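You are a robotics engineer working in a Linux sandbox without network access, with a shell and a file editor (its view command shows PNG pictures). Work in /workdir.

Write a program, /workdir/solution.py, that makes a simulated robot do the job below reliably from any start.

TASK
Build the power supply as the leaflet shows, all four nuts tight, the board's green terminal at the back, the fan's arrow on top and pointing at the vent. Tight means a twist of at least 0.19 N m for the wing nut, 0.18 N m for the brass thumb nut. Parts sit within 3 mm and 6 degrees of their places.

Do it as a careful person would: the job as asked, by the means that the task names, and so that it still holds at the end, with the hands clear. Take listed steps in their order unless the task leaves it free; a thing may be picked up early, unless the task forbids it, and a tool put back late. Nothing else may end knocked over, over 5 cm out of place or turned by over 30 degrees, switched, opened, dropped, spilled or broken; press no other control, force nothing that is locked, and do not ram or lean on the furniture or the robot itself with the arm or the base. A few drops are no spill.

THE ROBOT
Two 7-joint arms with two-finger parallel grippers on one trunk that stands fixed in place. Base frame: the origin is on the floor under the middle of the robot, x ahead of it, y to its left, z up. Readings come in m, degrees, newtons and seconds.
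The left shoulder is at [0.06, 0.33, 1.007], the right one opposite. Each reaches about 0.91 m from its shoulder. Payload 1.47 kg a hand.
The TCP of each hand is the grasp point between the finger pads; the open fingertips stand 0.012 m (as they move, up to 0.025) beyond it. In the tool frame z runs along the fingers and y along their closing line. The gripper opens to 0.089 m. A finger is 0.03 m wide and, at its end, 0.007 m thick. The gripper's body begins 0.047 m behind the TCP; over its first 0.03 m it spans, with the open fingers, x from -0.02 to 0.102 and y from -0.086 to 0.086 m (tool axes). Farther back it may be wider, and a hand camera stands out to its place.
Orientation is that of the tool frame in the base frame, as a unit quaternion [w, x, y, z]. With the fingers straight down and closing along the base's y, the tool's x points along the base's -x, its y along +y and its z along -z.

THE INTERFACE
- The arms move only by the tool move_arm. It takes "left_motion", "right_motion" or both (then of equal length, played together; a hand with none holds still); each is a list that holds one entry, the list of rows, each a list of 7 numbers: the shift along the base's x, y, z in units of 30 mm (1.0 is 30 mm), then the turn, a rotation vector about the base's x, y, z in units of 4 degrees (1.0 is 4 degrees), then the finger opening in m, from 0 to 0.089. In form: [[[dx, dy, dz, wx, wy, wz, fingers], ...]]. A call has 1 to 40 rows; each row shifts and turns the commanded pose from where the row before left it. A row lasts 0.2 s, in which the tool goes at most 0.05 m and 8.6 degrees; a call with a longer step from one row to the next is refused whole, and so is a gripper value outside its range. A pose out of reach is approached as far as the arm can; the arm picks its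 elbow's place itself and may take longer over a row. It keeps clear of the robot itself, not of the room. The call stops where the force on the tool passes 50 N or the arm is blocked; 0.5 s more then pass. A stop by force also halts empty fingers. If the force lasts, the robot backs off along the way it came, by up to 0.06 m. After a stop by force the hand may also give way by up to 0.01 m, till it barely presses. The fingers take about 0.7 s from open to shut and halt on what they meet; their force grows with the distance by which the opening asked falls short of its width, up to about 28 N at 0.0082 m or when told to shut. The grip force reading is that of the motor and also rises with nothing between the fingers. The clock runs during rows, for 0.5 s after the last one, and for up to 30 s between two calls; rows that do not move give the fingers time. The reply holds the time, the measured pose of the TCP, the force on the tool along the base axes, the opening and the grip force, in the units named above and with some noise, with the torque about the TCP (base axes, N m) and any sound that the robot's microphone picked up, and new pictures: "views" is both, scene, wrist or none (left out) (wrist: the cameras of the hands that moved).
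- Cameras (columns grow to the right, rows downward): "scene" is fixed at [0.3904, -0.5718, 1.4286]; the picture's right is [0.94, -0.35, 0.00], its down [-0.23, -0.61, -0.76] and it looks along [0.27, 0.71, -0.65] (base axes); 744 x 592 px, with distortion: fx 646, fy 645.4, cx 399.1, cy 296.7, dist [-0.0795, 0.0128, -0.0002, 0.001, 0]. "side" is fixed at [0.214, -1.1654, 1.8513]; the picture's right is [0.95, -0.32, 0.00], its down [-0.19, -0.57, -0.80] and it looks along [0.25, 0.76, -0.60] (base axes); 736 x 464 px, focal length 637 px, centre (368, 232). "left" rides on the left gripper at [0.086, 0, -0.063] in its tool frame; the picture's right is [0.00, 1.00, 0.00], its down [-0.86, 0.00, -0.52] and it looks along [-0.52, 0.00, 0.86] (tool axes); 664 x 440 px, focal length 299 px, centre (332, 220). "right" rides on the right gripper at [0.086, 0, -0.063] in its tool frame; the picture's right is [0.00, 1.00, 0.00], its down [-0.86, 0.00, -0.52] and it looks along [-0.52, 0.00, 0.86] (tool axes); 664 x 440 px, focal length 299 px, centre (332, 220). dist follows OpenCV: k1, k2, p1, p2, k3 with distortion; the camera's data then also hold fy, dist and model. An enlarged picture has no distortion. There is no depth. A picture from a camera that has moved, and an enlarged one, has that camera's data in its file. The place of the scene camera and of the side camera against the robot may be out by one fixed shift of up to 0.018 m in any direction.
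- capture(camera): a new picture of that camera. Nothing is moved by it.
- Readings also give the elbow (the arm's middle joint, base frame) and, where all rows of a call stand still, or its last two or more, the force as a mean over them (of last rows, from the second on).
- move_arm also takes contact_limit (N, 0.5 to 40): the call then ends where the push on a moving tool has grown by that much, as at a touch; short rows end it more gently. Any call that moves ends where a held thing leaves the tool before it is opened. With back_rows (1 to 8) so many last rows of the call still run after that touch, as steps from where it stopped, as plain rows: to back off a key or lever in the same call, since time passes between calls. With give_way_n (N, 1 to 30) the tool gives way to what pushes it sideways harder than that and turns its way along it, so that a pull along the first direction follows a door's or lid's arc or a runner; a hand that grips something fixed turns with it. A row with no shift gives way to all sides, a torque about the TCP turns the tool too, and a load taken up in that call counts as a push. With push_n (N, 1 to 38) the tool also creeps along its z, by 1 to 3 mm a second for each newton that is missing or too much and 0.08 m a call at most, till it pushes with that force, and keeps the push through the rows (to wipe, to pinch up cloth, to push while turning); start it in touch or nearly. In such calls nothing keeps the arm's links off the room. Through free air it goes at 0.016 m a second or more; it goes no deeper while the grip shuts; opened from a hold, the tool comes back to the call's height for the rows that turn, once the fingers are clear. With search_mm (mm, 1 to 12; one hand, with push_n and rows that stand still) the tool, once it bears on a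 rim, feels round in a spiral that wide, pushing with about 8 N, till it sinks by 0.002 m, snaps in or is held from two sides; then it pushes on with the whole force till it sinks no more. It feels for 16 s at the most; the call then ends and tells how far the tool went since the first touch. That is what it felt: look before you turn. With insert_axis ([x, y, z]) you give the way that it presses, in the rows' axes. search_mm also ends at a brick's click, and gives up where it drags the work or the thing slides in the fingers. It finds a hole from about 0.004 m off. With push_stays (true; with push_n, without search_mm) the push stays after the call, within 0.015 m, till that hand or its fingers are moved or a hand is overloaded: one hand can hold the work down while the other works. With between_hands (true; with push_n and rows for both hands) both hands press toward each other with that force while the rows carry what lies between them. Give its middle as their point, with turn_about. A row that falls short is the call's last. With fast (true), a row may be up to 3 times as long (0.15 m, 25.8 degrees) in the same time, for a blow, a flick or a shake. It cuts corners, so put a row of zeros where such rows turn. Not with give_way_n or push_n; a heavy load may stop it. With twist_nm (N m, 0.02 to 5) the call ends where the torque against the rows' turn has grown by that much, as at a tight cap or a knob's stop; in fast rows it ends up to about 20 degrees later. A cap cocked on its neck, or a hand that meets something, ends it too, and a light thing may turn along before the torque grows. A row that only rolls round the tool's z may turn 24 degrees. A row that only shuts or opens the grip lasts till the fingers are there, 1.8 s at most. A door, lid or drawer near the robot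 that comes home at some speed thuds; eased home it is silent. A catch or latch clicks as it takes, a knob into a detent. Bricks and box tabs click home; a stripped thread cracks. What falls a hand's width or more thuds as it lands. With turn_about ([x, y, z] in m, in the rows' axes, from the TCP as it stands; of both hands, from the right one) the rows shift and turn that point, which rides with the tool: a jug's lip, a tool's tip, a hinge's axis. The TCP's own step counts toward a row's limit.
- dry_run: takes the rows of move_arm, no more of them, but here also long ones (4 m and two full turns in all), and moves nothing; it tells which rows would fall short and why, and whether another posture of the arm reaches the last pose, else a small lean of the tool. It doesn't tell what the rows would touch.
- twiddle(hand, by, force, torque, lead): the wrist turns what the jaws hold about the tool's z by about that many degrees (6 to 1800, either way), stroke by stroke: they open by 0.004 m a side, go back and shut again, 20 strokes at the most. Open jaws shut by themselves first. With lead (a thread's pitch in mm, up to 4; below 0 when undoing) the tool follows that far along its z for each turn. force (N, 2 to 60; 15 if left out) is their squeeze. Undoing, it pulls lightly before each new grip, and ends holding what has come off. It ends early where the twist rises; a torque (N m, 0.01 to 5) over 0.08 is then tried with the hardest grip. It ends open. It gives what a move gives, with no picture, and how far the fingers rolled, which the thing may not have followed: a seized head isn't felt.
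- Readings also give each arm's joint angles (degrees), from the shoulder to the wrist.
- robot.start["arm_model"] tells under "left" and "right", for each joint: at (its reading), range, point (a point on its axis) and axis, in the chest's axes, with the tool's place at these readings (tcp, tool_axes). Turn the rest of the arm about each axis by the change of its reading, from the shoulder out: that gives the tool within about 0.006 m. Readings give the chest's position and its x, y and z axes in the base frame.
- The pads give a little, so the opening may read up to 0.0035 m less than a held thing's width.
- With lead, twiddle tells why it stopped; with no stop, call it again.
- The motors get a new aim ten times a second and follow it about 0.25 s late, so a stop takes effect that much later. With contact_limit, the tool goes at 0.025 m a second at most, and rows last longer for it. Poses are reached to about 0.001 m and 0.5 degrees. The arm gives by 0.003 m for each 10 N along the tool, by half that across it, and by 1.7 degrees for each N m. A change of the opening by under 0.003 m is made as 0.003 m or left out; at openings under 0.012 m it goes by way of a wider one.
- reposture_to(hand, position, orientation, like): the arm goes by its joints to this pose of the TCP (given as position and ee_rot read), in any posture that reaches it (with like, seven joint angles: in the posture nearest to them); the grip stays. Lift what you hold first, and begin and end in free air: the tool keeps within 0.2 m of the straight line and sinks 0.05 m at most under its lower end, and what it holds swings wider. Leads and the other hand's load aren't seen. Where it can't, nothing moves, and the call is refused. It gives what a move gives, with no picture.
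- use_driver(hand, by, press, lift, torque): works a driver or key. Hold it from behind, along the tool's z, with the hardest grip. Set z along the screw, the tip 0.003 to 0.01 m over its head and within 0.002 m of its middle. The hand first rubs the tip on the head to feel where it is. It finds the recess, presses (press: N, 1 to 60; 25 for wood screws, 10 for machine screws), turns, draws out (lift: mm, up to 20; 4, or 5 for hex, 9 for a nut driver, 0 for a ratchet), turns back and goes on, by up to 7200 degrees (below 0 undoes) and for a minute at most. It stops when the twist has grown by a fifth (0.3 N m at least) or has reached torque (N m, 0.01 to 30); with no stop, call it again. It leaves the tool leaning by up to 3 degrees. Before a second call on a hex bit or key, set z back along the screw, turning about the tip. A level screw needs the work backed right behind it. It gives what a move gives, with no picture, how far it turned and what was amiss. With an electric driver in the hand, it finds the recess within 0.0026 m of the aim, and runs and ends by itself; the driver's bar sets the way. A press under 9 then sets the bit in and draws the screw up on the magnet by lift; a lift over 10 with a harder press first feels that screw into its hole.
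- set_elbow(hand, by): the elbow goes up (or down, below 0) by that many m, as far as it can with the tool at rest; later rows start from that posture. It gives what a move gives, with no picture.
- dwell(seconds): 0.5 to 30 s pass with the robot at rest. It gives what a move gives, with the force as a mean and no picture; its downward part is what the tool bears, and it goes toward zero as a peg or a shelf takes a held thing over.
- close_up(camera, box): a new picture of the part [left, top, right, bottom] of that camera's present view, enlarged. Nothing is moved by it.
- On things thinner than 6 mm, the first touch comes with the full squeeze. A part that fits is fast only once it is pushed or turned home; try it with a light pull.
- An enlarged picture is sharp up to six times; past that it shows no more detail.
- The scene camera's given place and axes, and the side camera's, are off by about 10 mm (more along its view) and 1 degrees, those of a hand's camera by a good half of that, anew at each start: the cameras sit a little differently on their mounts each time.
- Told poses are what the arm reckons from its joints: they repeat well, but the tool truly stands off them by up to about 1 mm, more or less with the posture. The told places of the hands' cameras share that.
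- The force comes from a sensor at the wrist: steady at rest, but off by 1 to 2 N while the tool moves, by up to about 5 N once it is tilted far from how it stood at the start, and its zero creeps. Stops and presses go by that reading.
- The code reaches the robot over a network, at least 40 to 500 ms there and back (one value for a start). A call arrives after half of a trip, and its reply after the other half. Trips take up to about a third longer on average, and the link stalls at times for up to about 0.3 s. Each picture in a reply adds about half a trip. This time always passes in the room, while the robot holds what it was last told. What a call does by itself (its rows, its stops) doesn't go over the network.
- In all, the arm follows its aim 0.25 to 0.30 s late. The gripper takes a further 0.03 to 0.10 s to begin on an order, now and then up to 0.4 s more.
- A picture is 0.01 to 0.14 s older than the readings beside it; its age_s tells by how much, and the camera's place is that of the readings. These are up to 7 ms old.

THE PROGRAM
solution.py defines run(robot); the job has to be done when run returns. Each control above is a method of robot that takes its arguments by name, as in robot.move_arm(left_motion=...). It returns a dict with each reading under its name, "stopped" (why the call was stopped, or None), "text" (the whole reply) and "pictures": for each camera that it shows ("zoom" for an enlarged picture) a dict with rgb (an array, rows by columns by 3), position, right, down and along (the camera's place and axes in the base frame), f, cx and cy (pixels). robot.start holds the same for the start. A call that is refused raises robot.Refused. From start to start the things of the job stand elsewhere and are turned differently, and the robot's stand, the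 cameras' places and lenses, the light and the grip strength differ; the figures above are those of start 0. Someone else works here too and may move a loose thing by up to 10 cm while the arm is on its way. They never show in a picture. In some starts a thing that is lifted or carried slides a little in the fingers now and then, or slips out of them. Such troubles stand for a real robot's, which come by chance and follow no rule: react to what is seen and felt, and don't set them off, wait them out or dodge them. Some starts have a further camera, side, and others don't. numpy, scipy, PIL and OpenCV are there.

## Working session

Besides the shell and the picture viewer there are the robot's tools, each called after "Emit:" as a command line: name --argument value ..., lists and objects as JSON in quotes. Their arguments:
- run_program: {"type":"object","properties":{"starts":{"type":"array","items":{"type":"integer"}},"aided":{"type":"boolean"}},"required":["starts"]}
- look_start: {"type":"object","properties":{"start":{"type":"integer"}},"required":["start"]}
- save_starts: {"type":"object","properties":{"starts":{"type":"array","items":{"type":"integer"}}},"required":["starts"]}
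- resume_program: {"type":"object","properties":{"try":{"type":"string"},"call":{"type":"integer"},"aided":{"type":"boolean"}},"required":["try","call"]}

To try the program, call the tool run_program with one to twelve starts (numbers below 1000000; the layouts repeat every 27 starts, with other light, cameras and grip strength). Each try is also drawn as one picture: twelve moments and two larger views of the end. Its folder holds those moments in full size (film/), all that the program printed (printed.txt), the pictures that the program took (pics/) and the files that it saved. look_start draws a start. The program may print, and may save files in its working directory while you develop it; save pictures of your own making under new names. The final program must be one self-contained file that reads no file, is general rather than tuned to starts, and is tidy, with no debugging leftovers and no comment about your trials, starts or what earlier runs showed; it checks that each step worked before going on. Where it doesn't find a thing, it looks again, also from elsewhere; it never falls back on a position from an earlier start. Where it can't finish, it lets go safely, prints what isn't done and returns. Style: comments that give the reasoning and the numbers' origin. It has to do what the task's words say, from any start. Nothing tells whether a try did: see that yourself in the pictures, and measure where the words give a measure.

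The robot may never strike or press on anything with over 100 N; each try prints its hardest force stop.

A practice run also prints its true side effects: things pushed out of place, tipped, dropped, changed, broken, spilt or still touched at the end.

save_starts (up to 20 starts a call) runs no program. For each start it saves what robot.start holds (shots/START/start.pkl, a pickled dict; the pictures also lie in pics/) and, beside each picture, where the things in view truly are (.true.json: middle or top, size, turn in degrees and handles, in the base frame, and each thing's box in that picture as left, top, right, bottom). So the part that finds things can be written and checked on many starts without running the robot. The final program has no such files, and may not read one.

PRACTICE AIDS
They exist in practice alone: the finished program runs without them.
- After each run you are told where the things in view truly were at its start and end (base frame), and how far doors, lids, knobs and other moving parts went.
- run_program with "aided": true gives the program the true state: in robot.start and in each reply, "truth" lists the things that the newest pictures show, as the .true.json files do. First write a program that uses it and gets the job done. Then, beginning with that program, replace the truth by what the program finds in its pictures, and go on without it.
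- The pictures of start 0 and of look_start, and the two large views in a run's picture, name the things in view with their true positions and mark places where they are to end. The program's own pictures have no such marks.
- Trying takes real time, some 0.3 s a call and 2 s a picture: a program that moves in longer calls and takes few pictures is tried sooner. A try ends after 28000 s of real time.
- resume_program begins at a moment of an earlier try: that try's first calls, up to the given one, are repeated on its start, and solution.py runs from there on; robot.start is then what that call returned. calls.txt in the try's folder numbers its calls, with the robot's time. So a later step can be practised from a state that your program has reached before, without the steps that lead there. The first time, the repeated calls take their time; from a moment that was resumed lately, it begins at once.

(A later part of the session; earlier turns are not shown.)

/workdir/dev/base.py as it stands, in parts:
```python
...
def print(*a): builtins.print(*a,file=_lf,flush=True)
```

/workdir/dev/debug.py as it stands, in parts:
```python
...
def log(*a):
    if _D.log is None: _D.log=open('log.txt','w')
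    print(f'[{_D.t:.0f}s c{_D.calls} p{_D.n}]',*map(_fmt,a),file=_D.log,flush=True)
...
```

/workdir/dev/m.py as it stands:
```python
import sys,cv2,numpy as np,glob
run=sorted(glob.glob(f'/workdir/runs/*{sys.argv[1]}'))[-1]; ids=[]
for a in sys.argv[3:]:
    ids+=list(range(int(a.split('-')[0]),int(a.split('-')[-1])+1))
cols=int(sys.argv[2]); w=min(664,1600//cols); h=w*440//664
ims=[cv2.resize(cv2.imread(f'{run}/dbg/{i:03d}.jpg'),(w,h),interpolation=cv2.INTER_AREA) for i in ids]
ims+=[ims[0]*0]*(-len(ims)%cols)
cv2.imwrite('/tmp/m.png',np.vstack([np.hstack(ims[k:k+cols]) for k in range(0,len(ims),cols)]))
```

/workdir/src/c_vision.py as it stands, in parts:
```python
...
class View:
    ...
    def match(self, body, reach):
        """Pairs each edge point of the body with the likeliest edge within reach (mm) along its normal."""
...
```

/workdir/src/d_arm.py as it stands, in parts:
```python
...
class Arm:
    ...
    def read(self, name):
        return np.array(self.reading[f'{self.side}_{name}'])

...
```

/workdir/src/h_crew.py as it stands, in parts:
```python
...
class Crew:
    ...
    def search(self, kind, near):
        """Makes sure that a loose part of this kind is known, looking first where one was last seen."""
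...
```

```bash
cd /workdir && cat > dev/l.py <<'E'
import sys,glob,re
run=sorted(glob.glob(f'/workdir/runs/*{sys.argv[1]}'))[-1]
L=open(run+'/log.txt').read().split('\n')
a,b=(map(int,sys.argv[2].split('-')) if len(sys.argv)>2 else (0,1e9)); pat=sys.argv[3] if len(sys.argv)>3 else '.'
t=0
for l in L:
    m=re.match(r'\[(\d+)s',l); t=int(m.group(1)) if m else t
    if a<=t<=b and re.search(pat,l):
        l=re.sub(r' +',' ',l).replace('[ ','[').replace(' ]',']')
        l=re.sub(r'(?<=[\[ ])(-?\d+\.\d)\d(?=[^\[]*\])',r'\1',l)
        print(l[:170])
E
python dev/l.py 014_start0 130-2000 | grep -v "examine False"
```

```text
[136s c74 p39] examine True fan 0.80 118.84 [263.7 134.9 15.4] tilt 14.71 0 TRUE[-0.4 0.4 0.2] t14 y79.0
[136s c74 p40] SURVEY (boa0.86 fan0.80 rub0.81 rub0.91 spa0.98 spa0.99 spa0.99 spa0.99 ste0.80 ste0.97 thu0.84 thu0.89 tra0.67 tra0.92 win0.84 win0.87)
[136s c74 p40] CHECKPOINT 74 survey
[136s c74 p40] plan spacer right 4.42 final True give 12 grip [14.] [1.1] tilt 30 30 spare 131.23
[151s c78 p40] examine True spacer 0.98 47.08 [274.1 -41.1 -1.6] tilt 0.09 0 TRUE[-0.7 0.8 -0.6] t0 y-12.0
[151s c78 p41] plan spacer right 2.97 final True give 12 grip [14.] [1.1] tilt 30 30 spare 133.63
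[161s c83 p41] lower [0.3 -0.2 0.5] [-0.8 0.1 1.2] None
[162s c84 p41] take spacer width 14.00 14.10 force [-0.9 0.1 0.9]
[170s c88 p42] grip spacer 0 0.76 0.76 [-0.0 -0.0 -0.0] [0.0 0.0 0.0]
[170s c88 p43] held TRUE[-0.8 0. -1.2] t0 y-108.0
[170s c89 p43] sight (0.58 791.75) (0.69 290.75) [-1.0 -0.4 0.1 -0.4 -0.7 -0.3] lift 0.00
[181s c95 p44] lower [0.0 -0.3 0.7] [-0.4 0.3 0.5] None
[187s c100 p44] seated spacer (0.92 0.81) [0.6 -0.4 -0.6] 0.29 TRUE[0.6 -0.8 -1.2] t0 y-107.0
[187s c100 p45] CHECKPOINT 100 spacer
[187s c100 p45] plan spacer left 2.31 final True give 12 grip [14.] [1.1] tilt 15 15 spare 110.00
[198s c106 p45] examine True spacer 0.99 48.55 [203.9 -166.8 -1.8] tilt 0.19 0 TRUE[-1.1 -0.8 -0.4] t0 y-112.0
[198s c106 p46] plan spacer left 0.95 final True give 12 grip [14.] [1.1] tilt 15 15 spare 107.60
[207s c111 p46] lower [-0.2 0.0 -0.1] [-0.9 -0.7 -0.1] None
[208s c112 p46] take spacer width 14.00 13.70 force [-1. -0.8 -0.1]
[213s c116 p47] grip spacer 0 0.71 0.71 [-0.3 -0.0 0.1] [0.0 0.0 0.0]
[213s c116 p48] held TRUE[-0.6 -1.3 -0.3] t0 y-94.0
[213s c117 p48] sight (0.77 1122.31) (0.78 155.85) [0.4 1.3 -0.6 0.0 0.0 0.0] lift 0.00
[222s c121 p49] lower [-0.2 -0.0 0.5] [-0.7 -0.6 0.2] None
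[228s c126 p49] seated spacer (0.94 0.94) [0.3 0.9 -1.0] 0.27 TRUE[0.1 -0.1 -1.2] t0 y-97.0
[228s c126 p50] CHECKPOINT 126 spacer
[228s c126 p50] plan spacer left 2.60 final True give 12 grip [14.] [1.1] tilt 15 15 spare 73.60
[233s c130 p50] examine True spacer 1.00 48.99 [248.8 -160.7 -1.7] tilt 0.05 0 TRUE[-0.5 -1.1 -0.5] t0 y16.0
[233s c130 p51] plan spacer left 1.31 final True give 12 grip [14.] [1.1] tilt 15 15 spare 71.24
[242s c134 p51] lower [0.2 0.1 0.2] [-1.1 -0.6 0.2] None
[243s c135 p51] take spacer width 14.00 13.10 force [-1.3 -0.6 0.2]
[250s c139 p52] grip spacer 0 0.82 0.82 [-0.4 0.0 0.1] [0.2 0.1 0.1]
[250s c139 p53] held TRUE[-0.5 -0.5 -0.] t0 y35.0
[250s c140 p53] sight (0.70 1186.57) (0.89 149.47) [0.7 0.5 -1.1 -0.0 0.0 0.0] lift 0.00
[259s c144 p54] lower [0.0 -0.1 0.9] [-1.1 -0.8 0.3] None
[264s c149 p54] seated spacer (0.93 0.91) [0.2 0.5 -1.2] 0.17 TRUE[0.1 -0.8 -1.2] t0 y32.0
[264s c149 p55] CHECKPOINT 149 spacer
[264s c149 p55] plan spacer right 2.37 final True give 12 grip [14.] [1.3] tilt 15 15 spare 172.44
[274s c155 p55] examine True spacer 1.00 49.20 [318.0 -56.9 -1.5] tilt 0.12 0 TRUE[-0.2 1.1 -0.7] t0 y39.0
[274s c155 p56] plan spacer right 1.13 final True give 12 grip [14.] [1.3] tilt 15 15 spare 171.77
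[282s c159 p56] lower [0.3 0.1 0.2] [-0.5 0.6 0.5] None
[284s c160 p56] take spacer width 14.00 12.70 force [-0.3 0.5 0.6]
[290s c164 p57] grip spacer 0 0.69 0.69 [-0.0 0.0 -0.1] [0.0 0.1 0.0]
[290s c164 p58] held TRUE[-0.5 0.3 -0.2] t0 y77.0
[290s c165 p58] sight (0.84 1086.46) (0.85 231.92) [-0.0 -1.2 0.4 -0.0 -0.0 -0.0] lift 0.00
[301s c171 p59] lower [0.1 0.0 0.9] [-0.9 0.5 0.4] None
[306s c176 p59] seated spacer (0.70 0.72) [1.3 -0.7 -0.0] 0.59 TRUE[0.6 -0.1 -1.2] t0 y76.0
[306s c176 p60] CHECKPOINT 176 spacer
[306s c176 p60] plan board right 3.44 final True give 3 grip [21.6] [2.2] tilt 15 15 spare 86.78
[312s c180 p60] examine True board 0.57 71.33 [215.4 17.1 23.7] tilt 0.89 12.20 TRUE[-1.3 0.4 -5.] t0 y-88.0
[312s c180 p61] plan board right 1.97 final True give 3 grip [21.6] [2.2] tilt 16 15 spare 88.91
[324s c187 p61] lower [-0.3 0.2 0.1] [-0.5 0.4 0.6] None
[326s c188 p61] take board width 21.60 22.00 force [-1.2 0.1 1.2]
[332s c192 p62] grip board 0 0.73 0.73 [-1.5 0.0 2.4] [-0.1 -0.9 -0.0]
[332s c192 p63] held TRUE[-0.5 0.3 -1.7] t1 y-88.0
[332s c193 p63] sight (0.87 1259.53) (0.87 1259.59) [-1.2 -0.9 0.0 -0.1 0.2 -0.0] lift 0.00
[339s c197 p64] lower [0.1 0.0 0.0] [-0.7 0.3 0.4] None
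[344s c202 p64] seated board (0.84 0.84) [0.9 -0.7 -0.3] 0.24 TRUE[0.3 -0.5 -2.] t0 y-88.0
[344s c202 p65] CHECKPOINT 202 board
[344s c202 p65] plan thumb nut left 1.82 final True give 1 grip [23.6] [0.4] tilt 29 30 spare 184.00
[356s c208 p65] examine True thumb nut 0.76 45.37 [120.7 -158.4 -1.5] tilt 1.33 0 TRUE[-0.1 -1.2 -0.6] t0 y-3.0
[356s c208 p66] plan thumb nut left 0.60 final True give 1 grip [23.6] [0.4] tilt 29 30 spare 170.89
[365s c212 p66] lower [0.2 0.2 -0.3] [-2.1 -1.2 -0.1] None
[367s c213 p66] take thumb nut width 23.60 0.00 force [-2.1 -1.2 -0.1]
[373s c218 p67] TROUBLE the fingers missed the thumb nut
[373s c218 p67] plan thumb nut left 0.33 final True give 1 grip [23.6] [0.4] tilt 29 30 spare 170.89
[374s c220 p68] TROUBLE the thumb nut is not where it was
[374s c220 p68] plan thumb nut left 0.56 final True give 1 grip [23.6] [0.4] tilt 30 30 spare 209.79
[377s c222 p68] examine True thumb nut 0.78 47.07 [52.6 -169.6 -1.6] tilt 1.14 0 TRUE[0.1 -0.9 -0.5] t0 y118.0
[377s c222 p69] plan thumb nut left 0.62 final True give 1 grip [23.6] [0.4] tilt 29 30 spare 196.83
[386s c227 p69] lower [0.7 0.1 -0.0] [-2.7 -1.6 -0.1] None
[387s c228 p69] take thumb nut width 23.60 23.90 force [-2.7 -1.5 0.1]
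[393s c232 p70] grip thumb nut 0 0.72 0.72 [-0.5 -0.0 0.7] [-0.1 0.2 -0.1]
[393s c232 p71] held TRUE[-0.5 -1. -0.] t2 y172.0
[393s c233 p71] sight (0.67 751.27) (0.77 266.13) [0.6 0.9 -1.2 -0.0 0.1 0.0] lift 0.00
[402s c239 p72] lower [-0.2 0.0 1.8] [-1.9 -0.4 0.] stopped in row 5 (
[404s c242 p72] grip thumb nut 0 0.73 0.73 [-0.5 0.0 0.4] [0.0 0.0 0.1]
[404s c242 p73] held TRUE[0.6 -1.8 1.1] t0 y172.0
[404s c243 p73] sight (0.68 770.10) (0.70 274.39) [1.1 0.6 -1.1 -0.0 0.1 -0.] lift 0.00
[409s c246 p74] lower [-0.1 0.1 1.1] [-1.9 -0.1 -0.3] stopped in row 5 (
[415s c251 p74] seated thumb nut (0.69 0.65) [-0.2 0.9 2.3] 0.98 TRUE[-0.4 -0.8 4.8] t0 y172.0
[415s c251 p75] CHECKPOINT 251 thumb nut
[421s c258 p78] examine True thumb nut 0.84 32.77 [205.2 -121.1 -1.6] tilt 0.24 0 TRUE[-0.8 -1.8 -0.6] t0 y-3.0
[421s c259 p80] plan thumb nut left 1.57 final True give 1 grip [23.6] [0.4] tilt 15 15 spare 65.75
[439s c263 p80] examine True thumb nut 0.83 51.82 [206.2 -121.2 -1.9] tilt 0.37 0 TRUE[-0.7 -0.8 -0.2] t0 y-3.0
[439s c263 p81] plan thumb nut left 0.09 final True give 1 grip [23.6] [0.4] tilt 15 15 spare 66.12
[451s c270 p81] lower [-0.2 -0.2 -0.4] [-1.4 0.3 -0.1] None
[452s c271 p81] take thumb nut width 23.60 23.90 force [-1.3 0.4 0.]
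[458s c275 p82] grip thumb nut 0 0.73 0.73 [-0.9 -0.0 1.0] [-0.1 0.5 -0.0]
[458s c275 p83] held TRUE[0.6 -1.1 0.2] t1 y12.0
[458s c276 p83] sight (0.83 1421.30) (0.92 200.11) [-0.1 0.5 -0.6 -0.0 0.0 -0.0] lift 0.00
[467s c282 p84] lower [-0.8 0.2 0.8] [-1.1 0.8 0.1] stopped in row 5 (
[472s c287 p84] seated thumb nut (0.79 0.76) [-0.3 0.6 4.1] 0.81 TRUE[0.1 -0.1 4.8] t0 y13.0
[472s c287 p85] CHECKPOINT 287 thumb nut
[472s c287 p85] plan rubber pad left 2.33 final True give 12 grip [56.] [0.7] tilt 15 15 spare 262.34
[478s c291 p85] examine True rubber pad 0.77 94.62 [-215.5 -129.6 4.4] tilt 0.22 0 TRUE[-0.2 -1.2 -1.6] t0 y-88.0
[478s c291 p86] plan rubber pad left 0.99 final True give 12 grip [56.] [0.7] tilt 15 15 spare 260.88
[486s c295 p86] lower [0.1 -0.3 -0.1] [-0.9 0.8 0.] None
[487s c296 p86] take rubber pad width 56.00 56.00 force [-0.8 0.7 0.2]
[493s c300 p87] grip rubber pad 0 0.96 0.96 [-1.1 -0.0 1.1] [-0.3 0.1 -0.2]
[493s c300 p88] held TRUE[0.4 -0.8 0.5] t0 y-139.0
[493s c301 p88] sight (0.92 779.43) (0.84 394.46) [0.6 0.9 -0.7 0.1 0.0 0.1] lift 0.00
[505s c306 p89] lower [0.3 0.0 -0.6] [-1.3 0.3 0.] None
[511s c311 p89] seated rubber pad (0.93 0.92) [0.5 0.8 -1.0] 0.11 TRUE[0.9 -0.4 -1.7] t0 y-139.0
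[511s c311 p90] CHECKPOINT 311 rubber pad
[511s c311 p90] plan rubber pad left 2.40 final True give 12 grip [56.] [0.7] tilt 15 15 spare 264.90
[518s c315 p90] examine True rubber pad 0.87 115.17 [-315.3 -130.4 3.7] tilt 0.27 0 TRUE[0.4 -0.9 -0.9] t0 y-88.0
[518s c315 p91] plan rubber pad left 1.18 final True give 12 grip [56.] [0.7] tilt 15 15 spare 263.60
[530s c322 p91] lower [0.1 0.1 -0.1] [-0.9 0.7 -0.1] None
[532s c323 p91] take rubber pad width 56.00 55.30 force [-0.9 0.7 0.]
[538s c327 p92] grip rubber pad 0 0.81 0.81 [-0.5 -0.0 0.3] [0.3 0.0 0.2]
[538s c327 p93] held TRUE[0.2 -0.6 0.3] t0 y-146.0
[538s c328 p93] sight (0.93 1111.27) (0.94 563.54) [0.6 0.2 -0.4 0.0 -0.1 -0.0] lift 0.01
[552s c334 p94] lower [-0.0 1.0 0.0] [-2.3 0.1 0.7] None
[557s c339 p94] seated rubber pad (0.70 0.62) [0.7 0.5 0.1] 0.12 TRUE[0.6 0.6 -1.7] t0 y-146.0
[557s c339 p95] CHECKPOINT 339 rubber pad
[557s c339 p95] plan transformer left 1.64 final True give 1 grip [60.] [0.4] tilt 15 15 spare 77.81
[564s c343 p95] examine True transformer 0.92 175.55 [-194.1 36.3 6.5] tilt 1.06 0 TRUE[0.2 -1.5 0.3] t0 y4.0
[564s c343 p96] plan transformer left 0.38 final True give 1 grip [60.] [0.4] tilt 14 15 spare 70.98
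[575s c349 p96] lower [-0.0 0.0 -0.5] [-0.8 1.3 0.] None
[576s c350 p96] take transformer width 60.00 59.70 force [0.1 0.9 -0.1]
[583s c354 p97] grip transformer 0 0.87 0.87 [-0.2 0.0 0.1] [-0.0 1.1 -0.2]
[583s c354 p98] held TRUE[0.2 -1.5 0.2] t1 y-87.0
[583s c355 p98] sight (0.93 660.89) (0.89 443.60) [0.7 0.7 -0.0 0.0 -0.1 0.1] lift 0.00
[596s c361 p99] lower [-0.3 -0.2 -1.5] [-1.7 0.3 -3.6] None
[602s c366 p99] seated transformer (0.86 0.87) [-0.2 0.9 -1.2] 0.36 TRUE[-0.1 -0.4 -1.3] t0 y-87.0
[602s c366 p100] CHECKPOINT 366 transformer
[602s c366 p100] plan transformer left 2.05 final True give 1 grip [60.] [0.1] tilt 14 30 spare 47.60
[609s c370 p100] examine True transformer 0.81 97.37 [-413.7 83.5 3.1] tilt 18.54 0 TRUE[0.3 -1.3 0.7] t18 y-32.0
[609s c370 p101] plan transformer left 0.66 final True give 1 grip [60.] [0.1] tilt 14 30 spare 49.56
[618s c375 p101] lower [0.4 -0.2 0.1] [-0.7 1.1 0.4] None
[620s c376 p101] take transformer width 60.00 59.70 force [-0.7 1. 0.6]
[626s c380 p102] grip transformer 0 0.82 0.82 [0.5 0.0 -0.0] [-0.1 0.3 -0.3]
[626s c380 p103] held TRUE[-0.6 -1.6 0.4] t0 y-145.0
[626s c381 p103] sight (0.89 1209.92) (0.90 605.59) [0.7 0.8 -0.4 0.1 0.1 -0.0] lift 0.00
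[640s c387 p104] lower [0.0 0.2 -0.6] [-2.3 -0.7 -3.] None
[646s c392 p104] seated transformer (0.86 0.85) [0.6 1.0 -1.8] 0.41 TRUE[0.6 0.6 -1.3] t0 y-146.0
[646s c392 p105] CHECKPOINT 392 transformer
[646s c392 p105] plan steel disc left 2.19 final True give 3 grip [48.] [0.7] tilt 15 15 spare 171.77
[651s c396 p105] examine True steel disc 0.86 99.29 [-215.8 -40.3 3.5] tilt 0.20 0 TRUE[0.5 -1. -0.7] t0 y-88.0
[651s c396 p106] plan steel disc left 1.45 final True give 3 grip [48.] [0.9] tilt 15 15 spare 172.84
[660s c401 p106] lower [0.3 -0.0 0.1] [-1. 1. 0.4] None
[662s c402 p106] take steel disc width 48.00 47.70 force [-0.9 1. 0.5]
[667s c406 p107] grip steel disc 0 0.87 0.87 [-0.4 -0.0 1.4] [0.3 1.1 0.2]
[667s c406 p108] held TRUE[-0.4 -0.6 0.4] t0 y-117.0
[667s c407 p108] sight (0.94 934.34) (0.83 383.70) [-0.1 0.2 -0.5 0.0 0.0 -0.0] lift 0.00
[673s c410 p109] lower [0.3 0.0 -0.3] [-1.6 0.6 -0.1] None
[678s c415 p109] seated steel disc (0.59 0.64) [0.3 0.4 -0.0] 5.80 TRUE[0.9 -0.4 -1.4] t0 y-117.0
[678s c415 p110] CHECKPOINT 415 steel disc
[678s c415 p110] plan steel disc left 2.19 final True give 3 grip [48.] [0.7] tilt 13 15 spare 161.37
[685s c419 p110] examine True steel disc 0.70 67.52 [-316.7 -40.2 4.9] tilt 0.17 0 TRUE[0.3 -1.9 -2.1] t0 y-88.0
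[685s c419 p111] plan steel disc left 0.84 final True give 3 grip [48.] [0.7] tilt 15 15 spare 167.58
[693s c423 p111] lower [0.5 0.1 0.0] [-0.7 1. 0.4] None
[694s c424 p111] take steel disc width 48.00 48.10 force [-0.8 1.1 0.5]
[701s c428 p112] grip steel disc 4 0.91 0.89 [-2.5 0.2 3.5] [-1.6 -0.2 -1.0]
[701s c428 p113] held TRUE[1.1 -0.5 1.8] t0 y-142.0
[701s c429 p113] sight (0.89 1397.06) (0.79 243.86) [0.1 0.7 -0.4 -0.1 0.0 -0.0] lift 0.00
[708s c433 p114] lower [0.0 0.2 4.1] [-1.3 0.2 0.] stopped in row 7 (
[710s c436 p114] grip steel disc 0 0.91 0.91 [0.1 -0.0 -0.1] [-0.3 -0.4 -0.2]
[710s c436 p115] held TRUE[0.3 -1.9 1.3] t2 y-142.0
[710s c437 p115] sight (0.89 1408.70) (0.80 239.58) [0.2 1.4 -0.8 -0.0 0.2 -0.0] lift 0.00
[719s c443 p116] lower [-0.5 -0.2 0.0] [-1.5 0.1 0.] None
[725s c448 p116] seated steel disc (0.77 0.75) [0.5 0.9 0.4] 4.26 TRUE[0.6 0.6 -1.4] t0 y-143.0
[725s c448 p117] CHECKPOINT 448 steel disc
[725s c448 p117] plan wing nut left 10.22 final False give 3 grip [34.8] [1.9] tilt 45 -21 spare 266.51
[732s c452 p117] examine True wing nut 0.84 67.78 [-37.2 -115.5 -1.9] tilt 90.11 0 TRUE[-0.5 -1.3 -0.3] t90 y-81.0
[732s c452 p118] plan wing nut left 8.79 final False give 3 grip [34.8] [1.9] tilt 45 -21 spare 266.88
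[744s c458 p118] lower [-0.1 -0.3 0.4] [-1. 1.1 0.] None
[746s c459 p118] take wing nut width 34.87 13.10 force [-1.2 1.6 8.9]
[752s c464 p119] TROUBLE the fingers missed the wing nut
[752s c464 p119] plan wing nut left 8.78 final False give 3 grip [34.8] [1.9] tilt 45 -21 spare 266.88
[755s c466 p119] examine True wing nut 0.73 47.44 [-35.8 -94.9 0.4] tilt 1.76 0 TRUE[-1. -1.6 0.4] t17 y-23.0
[755s c466 p120] plan wing nut left 5.04 final True give 1 grip [14.] [1.2] tilt 1 0 spare 135.17
[762s c470 p120] examine True wing nut 0.81 44.48 [-35.7 -94.7 1.8] tilt 17.05 0 TRUE[-1.2 -1.4 -1.] t17 y-23.0
[762s c470 p121] plan wing nut left 12.97 final False give 5 grip [14.4] [1.3] tilt 5 5 spare 153.71
[772s c474 p121] lower [-0.2 -0.2 0.4] [-1.2 0.5 0.2] None
[774s c475 p121] take wing nut width 14.42 13.70 force [-1.2 0.2 0.2]
[779s c479 p122] grip wing nut 0 0.77 0.77 [-0.2 -0.2 0.3] [-0.8 0.1 1.4]
[779s c479 p123] held TRUE[-0.8 -0.1 -0.5] t16 y-55.0
[784s c482 p123] lower [-0.5 0.2 -0.2] [-1.2 0.4 0.8] None
[789s c487 p123] examine True wing nut 0.82 62.64 [61.3 -168.1 0.1] tilt 0.23 0 TRUE[-0.7 -0.3 -0.3] t0 y-53.0
[789s c487 p124] plan wing nut right 10.78 final False give 3 grip [34.8] [1.9] tilt 45 -21 spare 17.23
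[803s c493 p124] examine True wing nut 0.88 78.59 [-146.7 -171.5 -1.5] tilt 89.67 0 TRUE[-0.3 -0.2 -0.6] t90 y-118.0
[803s c493 p125] plan wing nut right 9.30 final False give 3 grip [34.8] [1.9] tilt 45 -21 spare 17.11
[816s c500 p125] lower [-0.0 0.2 0.1] [-0.2 0.5 2.7] None
[818s c501 p125] take wing nut width 34.87 14.10 force [0.3 1.5 4.9]
[824s c506 p126] TROUBLE the fingers missed the wing nut
[824s c506 p126] plan wing nut right 9.28 final False give 3 grip [34.8] [1.9] tilt 45 -21 spare 17.11
[826s c508 p126] examine True wing nut 0.86 56.82 [-136.6 -151.7 0.4] tilt 0.51 0 TRUE[-0.4 -0.7 -0.6] t0 y-28.0
[826s c508 p127] plan wing nut left 2.77 final True give 1 grip [14.] [1.1] tilt 0 0 spare 211.36
[838s c514 p127] examine True wing nut 0.82 62.95 [-136.8 -152.0 0.1] tilt 0.45 0 TRUE[-0.1 -0.9 -0.3] t0 y-28.0
[838s c514 p128] plan wing nut left 1.32 final True give 1 grip [14.] [1.1] tilt 0 0 spare 211.81
[848s c519 p128] lower [-0.2 0.1 -0.1] [-1.6 0.8 0.2] None
[849s c520 p128] take wing nut width 14.00 14.10 force [-1.6 0.7 0.3]
[854s c524 p129] grip wing nut 0 0.81 0.81 [-0.2 -0.0 0.2] [0.1 -0.1 0.9]
[854s c524 p130] held TRUE[0. -1.8 -0.] t1 y1.0
[854s c525 p130] sight (0.76 917.17) (0.79 360.40) [0.2 1.3 -2.1 0.0 0.3 0.1] lift 0.00
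[860s c529 p131] lower [0.2 -0.6 2.6] [-1. 0.3 0.8] stopped in row 4 (
[863s c532 p131] grip wing nut 0 0.80 0.80 [0.2 -0.0 0.3] [0.0 -0.0 3.3]
[863s c532 p132] held TRUE[-0.3 -1.1 0.2] t1 y-1.0
[863s c533 p132] sight (0.79 908.61) (0.90 357.22) [-0.6 0.3 1.4 -0.1 -0.3 0.1] lift 0.00
[868s c536 p133] lower [-0.5 0.8 -0.6] [-1.7 0.8 0.5] stopped in row 5 (
[874s c541 p133] seated wing nut (0.19 0.33) [-0.0 0.6 5.0] 0.34 TRUE[-1.1 -0.4 4.7] t0 y-11.0
[874s c541 p134] plan wing nut left 2.83 final True give 1 grip [14.] [1.5] tilt 15 15 spare 192.57
[879s c545 p134] examine True wing nut 0.84 66.92 [61.4 -168.5 0.1] tilt 0.18 0 TRUE[-0.2 -0.2 -0.3] t0 y-53.0
[879s c545 p135] plan wing nut left 1.34 final True give 1 grip [14.] [1.5] tilt 15 15 spare 192.74
[889s c550 p135] lower [-0. 0.1 0.1] [-2. 0. 1.] None
[891s c551 p135] take wing nut width 14.00 14.10 force [-1.9 0. 0.9]
[896s c555 p136] grip wing nut 14 0.79 0.64 [-1. -0.1 -0.2] [-0.7 8.7 0.6]
[896s c555 p137] held TRUE[0. -1.4 0.5] t8 y1.0
[896s c556 p137] sight (0.88 915.34) (0.83 266.29) [0.2 1.3 -0.3 -0.1 0.0 0.1] lift 0.00
[900s c558 p138] lower [0.3 -0.2 13.6] [-0.7 -1.2 1.1] stopped in row 2 (
[902s c561 p138] grip wing nut 0 0.79 0.79 [-0.1 -0.0 0.0] [0.1 0.1 0.0]
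[902s c561 p139] held TRUE[-0.5 -1.3 0.3] t1 y2.0
[902s c562 p139] sight (0.62 957.13) (0.87 339.82) [0.0 0.3 1.9 -0.1 -0.8 -0.0] lift 0.00
[905s c564 p140] lower [-0.5 0.5 11.2] [-1. 1.4 0.8] stopped in row 2 (
[907s c567 p140] grip wing nut 0 0.80 0.80 [0.0 0.0 -0.0] [0.1 0.0 -0.1]
[907s c567 p141] held TRUE[-0.7 -1.3 0.4] t1 y2.0
[907s c568 p141] sight (0.69 953.99) (0.88 328.05) [-0.4 0.4 1.7 -0.1 -0.5 0.0] lift 0.00
[911s c570 p142] lower [-0.4 0.6 11.3] [-1.6 1.5 0.6] stopped in row 3 (
[913s c573 p142] grip wing nut 0 0.84 0.84 [0.1 -0.0 -0.0] [0.1 -0.1 -0.0]
[913s c573 p143] held TRUE[-0.4 -1.5 0.4] t1 y2.0
[913s c574 p143] sight (0.72 949.30) (0.89 327.33) [-0.5 0.5 1.6 -0.1 -0.4 0.0] lift 0.00
[916s c576 p144] lower [-0.2 0.5 11.6] [-0.9 2.2 1.] stopped in row 3 (
[928s c583 p144] lower [0.1 -0.4 0.7] [-2. 0.4 0.1] stopped in row 11 
[934s c588 p144] examine True wing nut 0.82 64.03 [63.2 -167.9 0.1] tilt 0.11 0 TRUE[0.1 -0.4 -0.3] t0 y-53.0
[934s c588 p145] plan wing nut left 1.32 final True give 1 grip [14.] [1.5] tilt 15 15 spare 190.94
[936s c590 p145] examine True wing nut 0.84 66.64 [63.0 -167.6 0.1] tilt 0.09 0 TRUE[-0.2 -0.6 -0.3] t0 y-53.0
[936s c590 p146] plan wing nut left 1.33 final True give 1 grip [14.] [1.5] tilt 15 15 spare 190.73
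[946s c595 p146] lower [-0.0 -0.3 -0.4] [-2.3 0. 0.9] None
[947s c596 p146] take wing nut width 14.00 14.10 force [-2.4 0. 0.9]
[953s c600 p147] grip wing nut 0 0.70 0.70 [-0.7 -0.0 0.3] [-0.4 1.5 -0.4]
[953s c600 p148] held TRUE[-0.9 -2. -0.3] t5 y1.0
[953s c601 p148] sight (0.69 907.36) (0.28 258.55) [-0.2 0.7 -0.1 -0.2 0.2 0.1] lift 0.00
[956s c603 p149] lower [-0.7 0.7 12.9] [-1.7 1.1 1.] stopped in row 3 (
[958s c606 p149] grip wing nut 18 0.74 0.57 [-1.6 0.0 0.2] [-0.6 11.4 1.4]
[958s c606 p150] held TRUE[-0. -0.8 1.2] t12 y0.0
[958s c607 p150] sight (0.91 905.07) (0.85 260.32) [0.7 1.3 -0.6 -0.1 0.1 0.2] lift 0.00
[962s c609 p151] lower [0.8 0.6 14.4] [-1.8 0.9 0.7] stopped in row 2 (
[965s c612 p151] grip wing nut 0 0.73 0.73 [-0.1 0.0 -0.0] [0.4 0.6 0.6]
[965s c612 p152] held TRUE[0.7 -1.3 0.3] t2 y1.0
[965s c613 p152] sight (0.77 935.92) (0.88 332.79) [-0.8 0.6 2.2 -0.1 -0.4 0.1] lift 0.00
[969s c615 p153] lower [-0.5 -1.2 10.1] [-1.2 1.6 1.2] stopped in row 2 (
[971s c618 p153] grip wing nut 0 0.74 0.74 [0.2 -0.0 -0.2] [0.3 0.2 0.3]
[971s c618 p154] held TRUE[0.5 -1.2 1.1] t1 y2.0
[971s c619 p154] sight (0.62 958.24) (0.86 341.71) [0.7 0.5 1.3 -0.1 -0.8 0.] lift 0.00
[974s c621 p155] lower [0.8 -0.5 11.4] [-1.3 1.1 1.2] stopped in row 3 (
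[984s c626 p155] lower [0.1 0.3 0.1] [-2. 0. 0.5] None
[990s c631 p155] examine True wing nut 0.80 61.17 [64.9 -166.1 0.1] tilt 0.12 0 TRUE[-0.8 -0.8 -0.3] t0 y-71.0
[990s c631 p156] plan wing nut left 2.04 final True give 1 grip [14.] [1.5] tilt 15 15 spare 179.25
[992s c633 p156] examine True wing nut 0.79 60.86 [65.1 -166.2 0.1] tilt 0.11 0 TRUE[-0.7 -0.6 -0.4] t0 y-71.0
[992s c633 p157] plan wing nut left 1.38 final True give 1 grip [14.] [1.5] tilt 15 15 spare 179.11
[1000s c637 p157] lower [0.5 -0.3 0.5] [-2.2 0.4 0.9] None
[1002s c638 p157] take wing nut width 14.00 14.10 force [-2.3 0.5 0.9]
[1007s c642 p158] grip wing nut 0 0.72 0.72 [-0.2 -0.0 0.1] [0.1 -0.2 -0.1]
[1007s c642 p159] held TRUE[-0.4 -0.3 0.1] t1 y2.0
[1007s c643 p159] sight (0.90 930.33) (0.87 280.01) [1.7 0.9 -0.3 -0.1 0.0 0.3] lift 0.00
[1010s c645 p160] lower [0.5 0.1 11.6] [-1.9 1. 1.1] stopped in row 3 (
[1012s c648 p160] grip wing nut 0 0.67 0.67 [0.3 0.0 0.1] [-0.5 -0.7 2.9]
[1012s c648 p161] held TRUE[0.3 -0.7 0.] t2 y-3.0
[1012s c649 p161] sight (0.92 936.39) (0.87 281.96) [1.5 1.4 -0.5 -0.1 0.0 0.3] lift 0.00
[1016s c651 p162] lower [0.4 -0.3 11.3] [-1.8 1.2 1.9] stopped in row 3 (
[1018s c654 p162] grip wing nut 0 0.76 0.76 [0.1 -0.1 -0.0] [-0.3 -0.5 1.7]
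[1018s c654 p163] held TRUE[-0.3 -0.9 0.1] t3 y-1.0
[1018s c655 p163] sight (0.91 942.15) (0.88 264.71) [1.4 1.3 -0.4 -0.2 0.1 0.3] lift 0.00
[1021s c657 p164] lower [0.6 -0.1 11.5] [-2.1 1.3 2.1] stopped in row 3 (
[1024s c660 p164] grip wing nut 0 0.73 0.73 [0.0 -0.0 -0.1] [0.0 -0.3 0.3]
[1024s c660 p165] held TRUE[-0.4 -1.1 -0.5] t3 y1.0
[1024s c661 p165] sight (0.90 930.01) (0.85 256.51) [0.9 1.0 -0.2 -0.1 0.1 0.2] lift 0.00
[1027s c663 p166] lower [0.6 0.1 11.1] [-1.7 0.9 1.9] stopped in row 3 (
[1039s c670 p166] lower [-0.0 -0.0 0.3] [-2.6 0.2 0.6] None
[1044s c675 p166] examine True wing nut 0.74 53.14 [66.6 -165.9 0.2] tilt 0.27 0 TRUE[-0.1 -0.1 -0.4] t0 y-87.0
[1044s c675 p167] Traceback (most recent call last):
 File "solution.py", line 1609, in run
 f.fit_part(kind,f.bench.chassis.pose@frame(s)); checkpoint(f,kind.name)
 ~~~~~~~~~~^^^^^^^^^^^^^^^^^^^^^^^^^^^^^^^^^^^^
 File "solution.py", line 1536, in fit_part
 raise Trouble(f'a {kind.name} would not go to its place')
<run_path>.Trouble: a wing nut would not go to its place
[1044s c675 p167] cpu 131.15 real 2604.41
```

```bash
cd /workdir; tail -1 runs/014_start2/log.txt runs/014_start8/log.txt 2>/dev/null || tail -qn1 runs/014_start*/log.txt; python dev/m.py 014_start0 4 117-120 124-126 133 60 62 109 116
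```

```text
[1044s c675 p167] cpu 131.15 real 2604.41
[1836s c1077 p430] cpu 541.72 real 3335.19
[1008s c619 p148] cpu 170.88 real 2202.17
```

View /tmp/m.png

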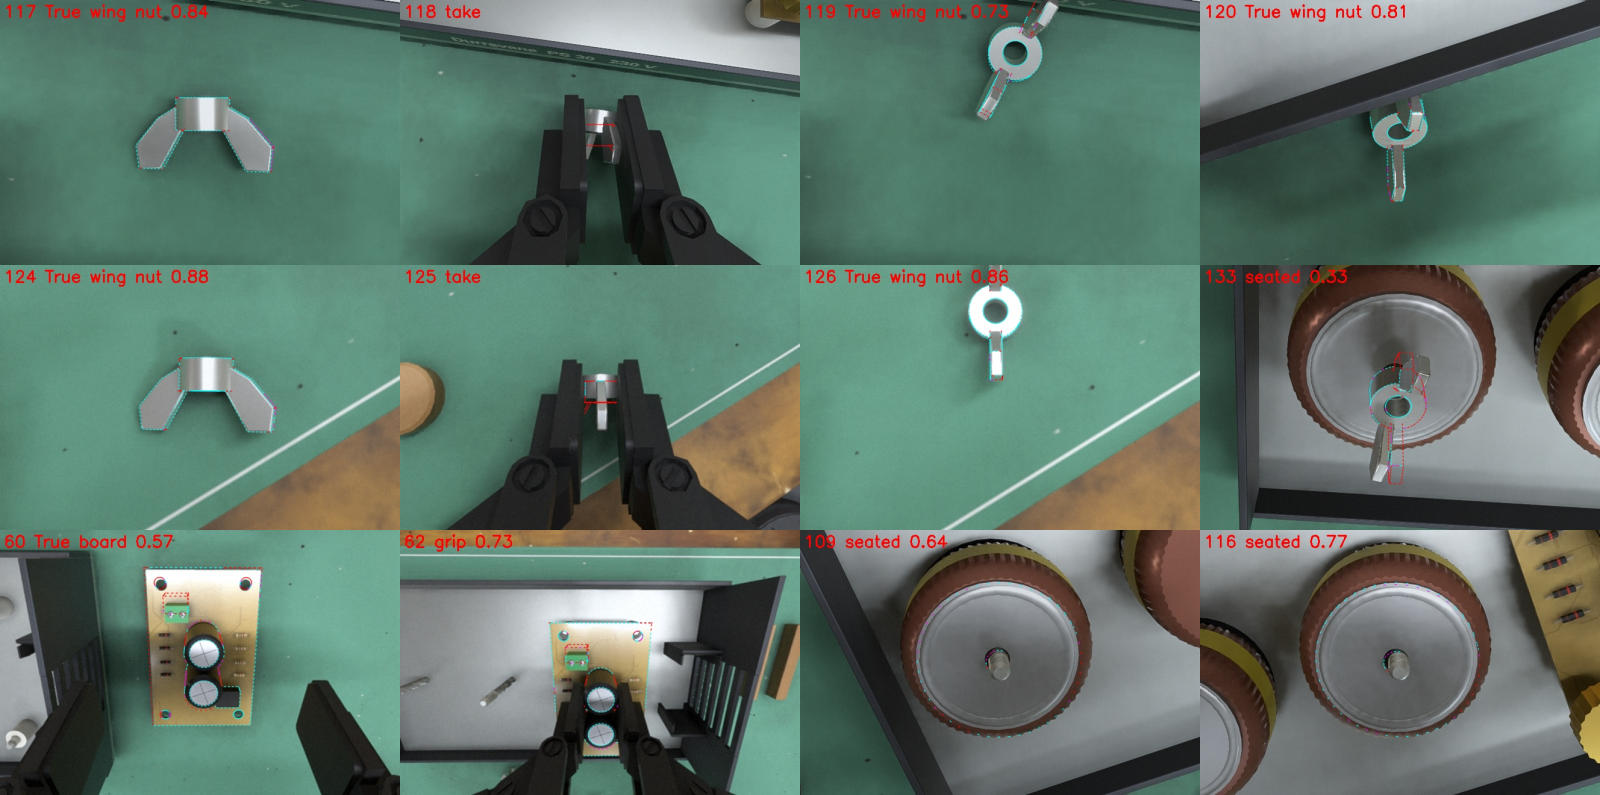

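```bash
cd /workdir && python dev/l.py 014_start8 0-2000 'TROUBLE|SURVEY|wing nut (0\.[6-9]|w|l|r)|examine.*(board|transf)|stopped' | cut -c1-150 | grep -v "False \(tr\|bo\).* 0\.[0-3]"; python dev/l.py 014_start2 0-200 'SURVEY|examine.*(rubber|steel)'
```

```text
[34s c18 p2] examine True transformer 0.79 164.36 [-361.9 75.8 7.5] tilt 0.44 0 TRUE[-0.2 0.3 -0.5] t0 y169.0
[34s c24 p8] examine True wing nut 0.78 68.06 [-111.1 -111.6 -1.7] tilt 90.40 0 TRUE[0.6 0.6 -0.2] t90 y116.0
[34s c25 p9] examine True wing nut 0.65 47.18 [-38.7 -182.9 -1.4] tilt 89.15 0 TRUE[1.3 1.5 -0.5] t90 y-96.0
[58s c33 p14] examine True transformer 0.81 136.80 [-408.4 -177.1 4.8] tilt 21.93 0 TRUE[1. 0.2 0.3] t22 y-1.0
[100s c54 p24] examine True board 0.86 426.15 [215.1 15.0 19.5] tilt 0.25 12.20 TRUE[-0. -0. -0.4] t0 y-92.0
[130s c71 p35] SURVEY (boa0.86 fan0.98 rub0.87 rub0.87 spa0.97 spa0.97 spa0.98 spa0.99 ste0.79 ste0.91 thu0.85 thu0.90 tra0.79 tra0.81 win0.65 win0.78
[184s c100 p40] lower [-0.1 0.1 -0.0] [-0.1 -0.4 0.5] stopped in row 6 (
[191s c106 p41] TROUBLE the fingers missed the spacer
[192s c108 p42] TROUBLE the spacer is not where it was
[310s c185 p59] examine True transformer 0.54 49.08 [56. 132.8 53.2] tilt 88.91 0 TRUE[-43.2 419.9 -46.2] t0 y169.0
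[407s c239 p75] examine False board 0.40 32.73 [215.6 7.7 19.4] tilt 0.91 0 
[407s c239 p76] TROUBLE the board is not where it was
[409s c242 p77] examine True board 0.90 387.31 [215.3 14.2 19.4] tilt 0.14 0 TRUE[0.8 0.2 -0.4] t0 y-92.0
[416s c244 p78] examine True board 0.87 350.84 [215.0 15.0 20.0] tilt 0.18 0 TRUE[-0. -0.1 -1.] t0 y-92.0
[485s c295 p89] lower [0.6 0.0 1.1] [-0.8 -0.3 0.6] stopped in row 5 (
[618s c384 p106] TROUBLE the transformer is not where it was
[629s c390 p106] examine True transformer 0.92 181.26 [-361.4 76.0 7.9] tilt 0.40 0 TRUE[-0.5 0.8 -0.8] t0 y169.0
[672s c417 p111] examine True transformer 0.81 92.29 [-408.9 -175.5 5.4] tilt 20.83 0 TRUE[-0.6 0.8 -0.3] t21 y-1.0
[697s c433 p115] lower [0.1 -0.7 38.8] [1.7 -2.9 -3.9] stopped in row 6 (
[790s c501 p128] plan wing nut left 13.63 final False give 5 grip [29.3] [0.9] tilt 5 5 spare 182.91
[797s c503 p128] examine True wing nut 0.89 78.85 [-113.0 -111.9 -1.4] tilt 89.99 0 TRUE[-0.2 0.6 -0.4] t90 y116.0
[797s c503 p129] plan wing nut left 12.72 final False give 5 grip [29.1] [1.3] tilt 5 5 spare 184.31
[814s c511 p129] take wing nut width 29.17 8.10 force [-1. 0.2 7.]
[820s c516 p130] TROUBLE the fingers missed the wing nut
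[820s c516 p130] plan wing nut left 12.72 final False give 5 grip [29.1] [1.3] tilt 5 5 spare 184.31
[826s c518 p130] examine True wing nut 0.92 67.87 [-117.7 -101.5 -1.5] tilt 89.99 0 TRUE[0.3 0.3 -0.3] t90 y159.0
[826s c518 p131] plan wing nut left 12.95 final False give 5 grip [18.1] [1.5] tilt 5 5 spare 181.48
[838s c523 p131] take wing nut width 18.11 12.70 force [-0.5 0.1 3.1]
[860s c538 p133] examine True wing nut 0.94 70.38 [-120.5 -97.9 -1.5] tilt 90.15 0 TRUE[-0.4 0.6 -0.3] t90 y-166.0
[860s c538 p134] plan wing nut left 14.52 final False give 5 grip [29.1] [1.4] tilt 0 0 spare 153.88
[866s c540 p134] examine True wing nut 0.91 57.93 [-120.3 -98.0 -1.6] tilt 90.18 0 TRUE[-0.3 0.8 -0.2] t90 y-166.0
[866s c540 p135] plan wing nut left 14.26 final False give 5 grip [29.0] [1.4] tilt 0 0 spare 153.61
[882s c548 p135] take wing nut width 29.09 17.70 force [-0.3 0. 0.4]
[905s c563 p137] examine True wing nut 0.93 53.83 [-124.7 -97.2 -1.4] tilt 90.34 0 TRUE[-0.3 0.5 -0.5] t90 y165.0
[905s c563 p138] plan wing nut left 16.00 final False give 5 grip [28.1] [2.9] tilt -5 -5 spare 142.23
[913s c567 p138] examine True wing nut 0.82 52.65 [-124.7 -97.1 -1.6] tilt 90.13 0 TRUE[-0.3 0.5 -0.3] t90 y165.0
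[913s c567 p139] plan wing nut left 14.37 final False give 5 grip [28.1] [2.7] tilt -5 -5 spare 142.16
[925s c572 p139] take wing nut width 28.19 12.70 force [0. -0.2 2.2]
[931s c577 p140] TROUBLE the fingers missed the wing nut
[931s c577 p140] plan wing nut left 14.37 final False give 5 grip [28.1] [2.7] tilt -5 -5 spare 142.16
[931s c578 p140] examine True wing nut 0.91 72.95 [-129.8 -101.9 -1.6] tilt 89.96 0 TRUE[0.2 1.2 -0.3] t90 y-130.0
[931s c578 p141] plan wing nut right 11.52 final False give 3 grip [34.8] [1.6] tilt 0 65 spare 32.33
[947s c584 p141] examine True wing nut 0.90 83.73 [-130.5 -102.6 -2.0] tilt 90.29 0 TRUE[0.9 0.4 0.2] t90 y-130.0
[947s c584 p142] plan wing nut right 10.17 final False give 3 grip [34.8] [1.6] tilt 0 65 spare 35.06
[958s c589 p142] take wing nut width 34.87 35.10 force [-0.5 -0.1 0.6]
[974s c601 p144] examine True wing nut 0.82 67.04 [63.7 -172.3 0.3] tilt 0.55 0 TRUE[0.1 0.3 -0.2] t0 y151.0
[974s c601 p145] plan wing nut left 10.08 final False give 3 grip [34.8] [1.9] tilt 44 -21 spare 311.15
[987s c607 p145] examine True wing nut 0.87 76.71 [-41.2 -182.0 -1.5] tilt 89.50 0 TRUE[0.3 1. -0.4] t90 y-96.0
[987s c607 p146] plan wing nut left 8.34 final False give 3 grip [34.8] [1.9] tilt 44 -21 spare 317.41
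[999s c612 p146] take wing nut width 34.87 13.30 force [-0.4 -1.7 5.8]
[1005s c617 p147] TROUBLE the fingers missed the wing nut
[1005s c617 p147] plan wing nut left 8.27 final False give 3 grip [34.8] [1.9] tilt 44 -21 spare 317.41
[1008s c619 p148] TROUBLE the wing nut is not where it was
<run_path>.Trouble: a wing nut would not go to its place
[35s c19 p3] examine True rubber pad 0.92 105.39 [-215.6 -130.1 3.7] tilt 0.21 10.70 TRUE[0.5 -0.1 -0.1] t0 y-87.0
[35s c20 p4] examine True steel disc 0.94 117.84 [-215.9 -40.2 3.2] tilt 0.95 10.70 TRUE[0.7 -0.5 0.4] t0 y-87.0
[35s c21 p5] examine True steel disc 0.85 99.53 [-316. -40.0 4.2] tilt 4.15 10.70 TRUE[0.3 -0.4 -0.5] t0 y-87.0
[54s c30 p11] examine True rubber pad 0.85 116.53 [-315.5 -130.3 3.7] tilt 0.30 10.70 TRUE[0.4 -0.8 -0.] t0 y-87.0
[54s c31 p12] examine False rubber pad 0.44 24.56 [-417.6 -40.3 3.6] tilt 0.29 10.70 
[85s c45 p22] examine False steel disc 0.25 -13.31 [42.3 -217.9 3.0] tilt 0.14 10.70 
[136s c72 p38] SURVEY (boa0.86 fan0.94 rub0.85 rub0.92 spa0.99 spa0.99 spa1.00 ste0.85 ste0.94 thu0.83 thu0.88 tra0.66 tra0.69 win0.74 win0.88)
```

```bash
cd /workdir && python dev/m.py 014_start8 4 128-132 134-136 138 139 142 143 146 59 75 115
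```

```text
(no output)
```

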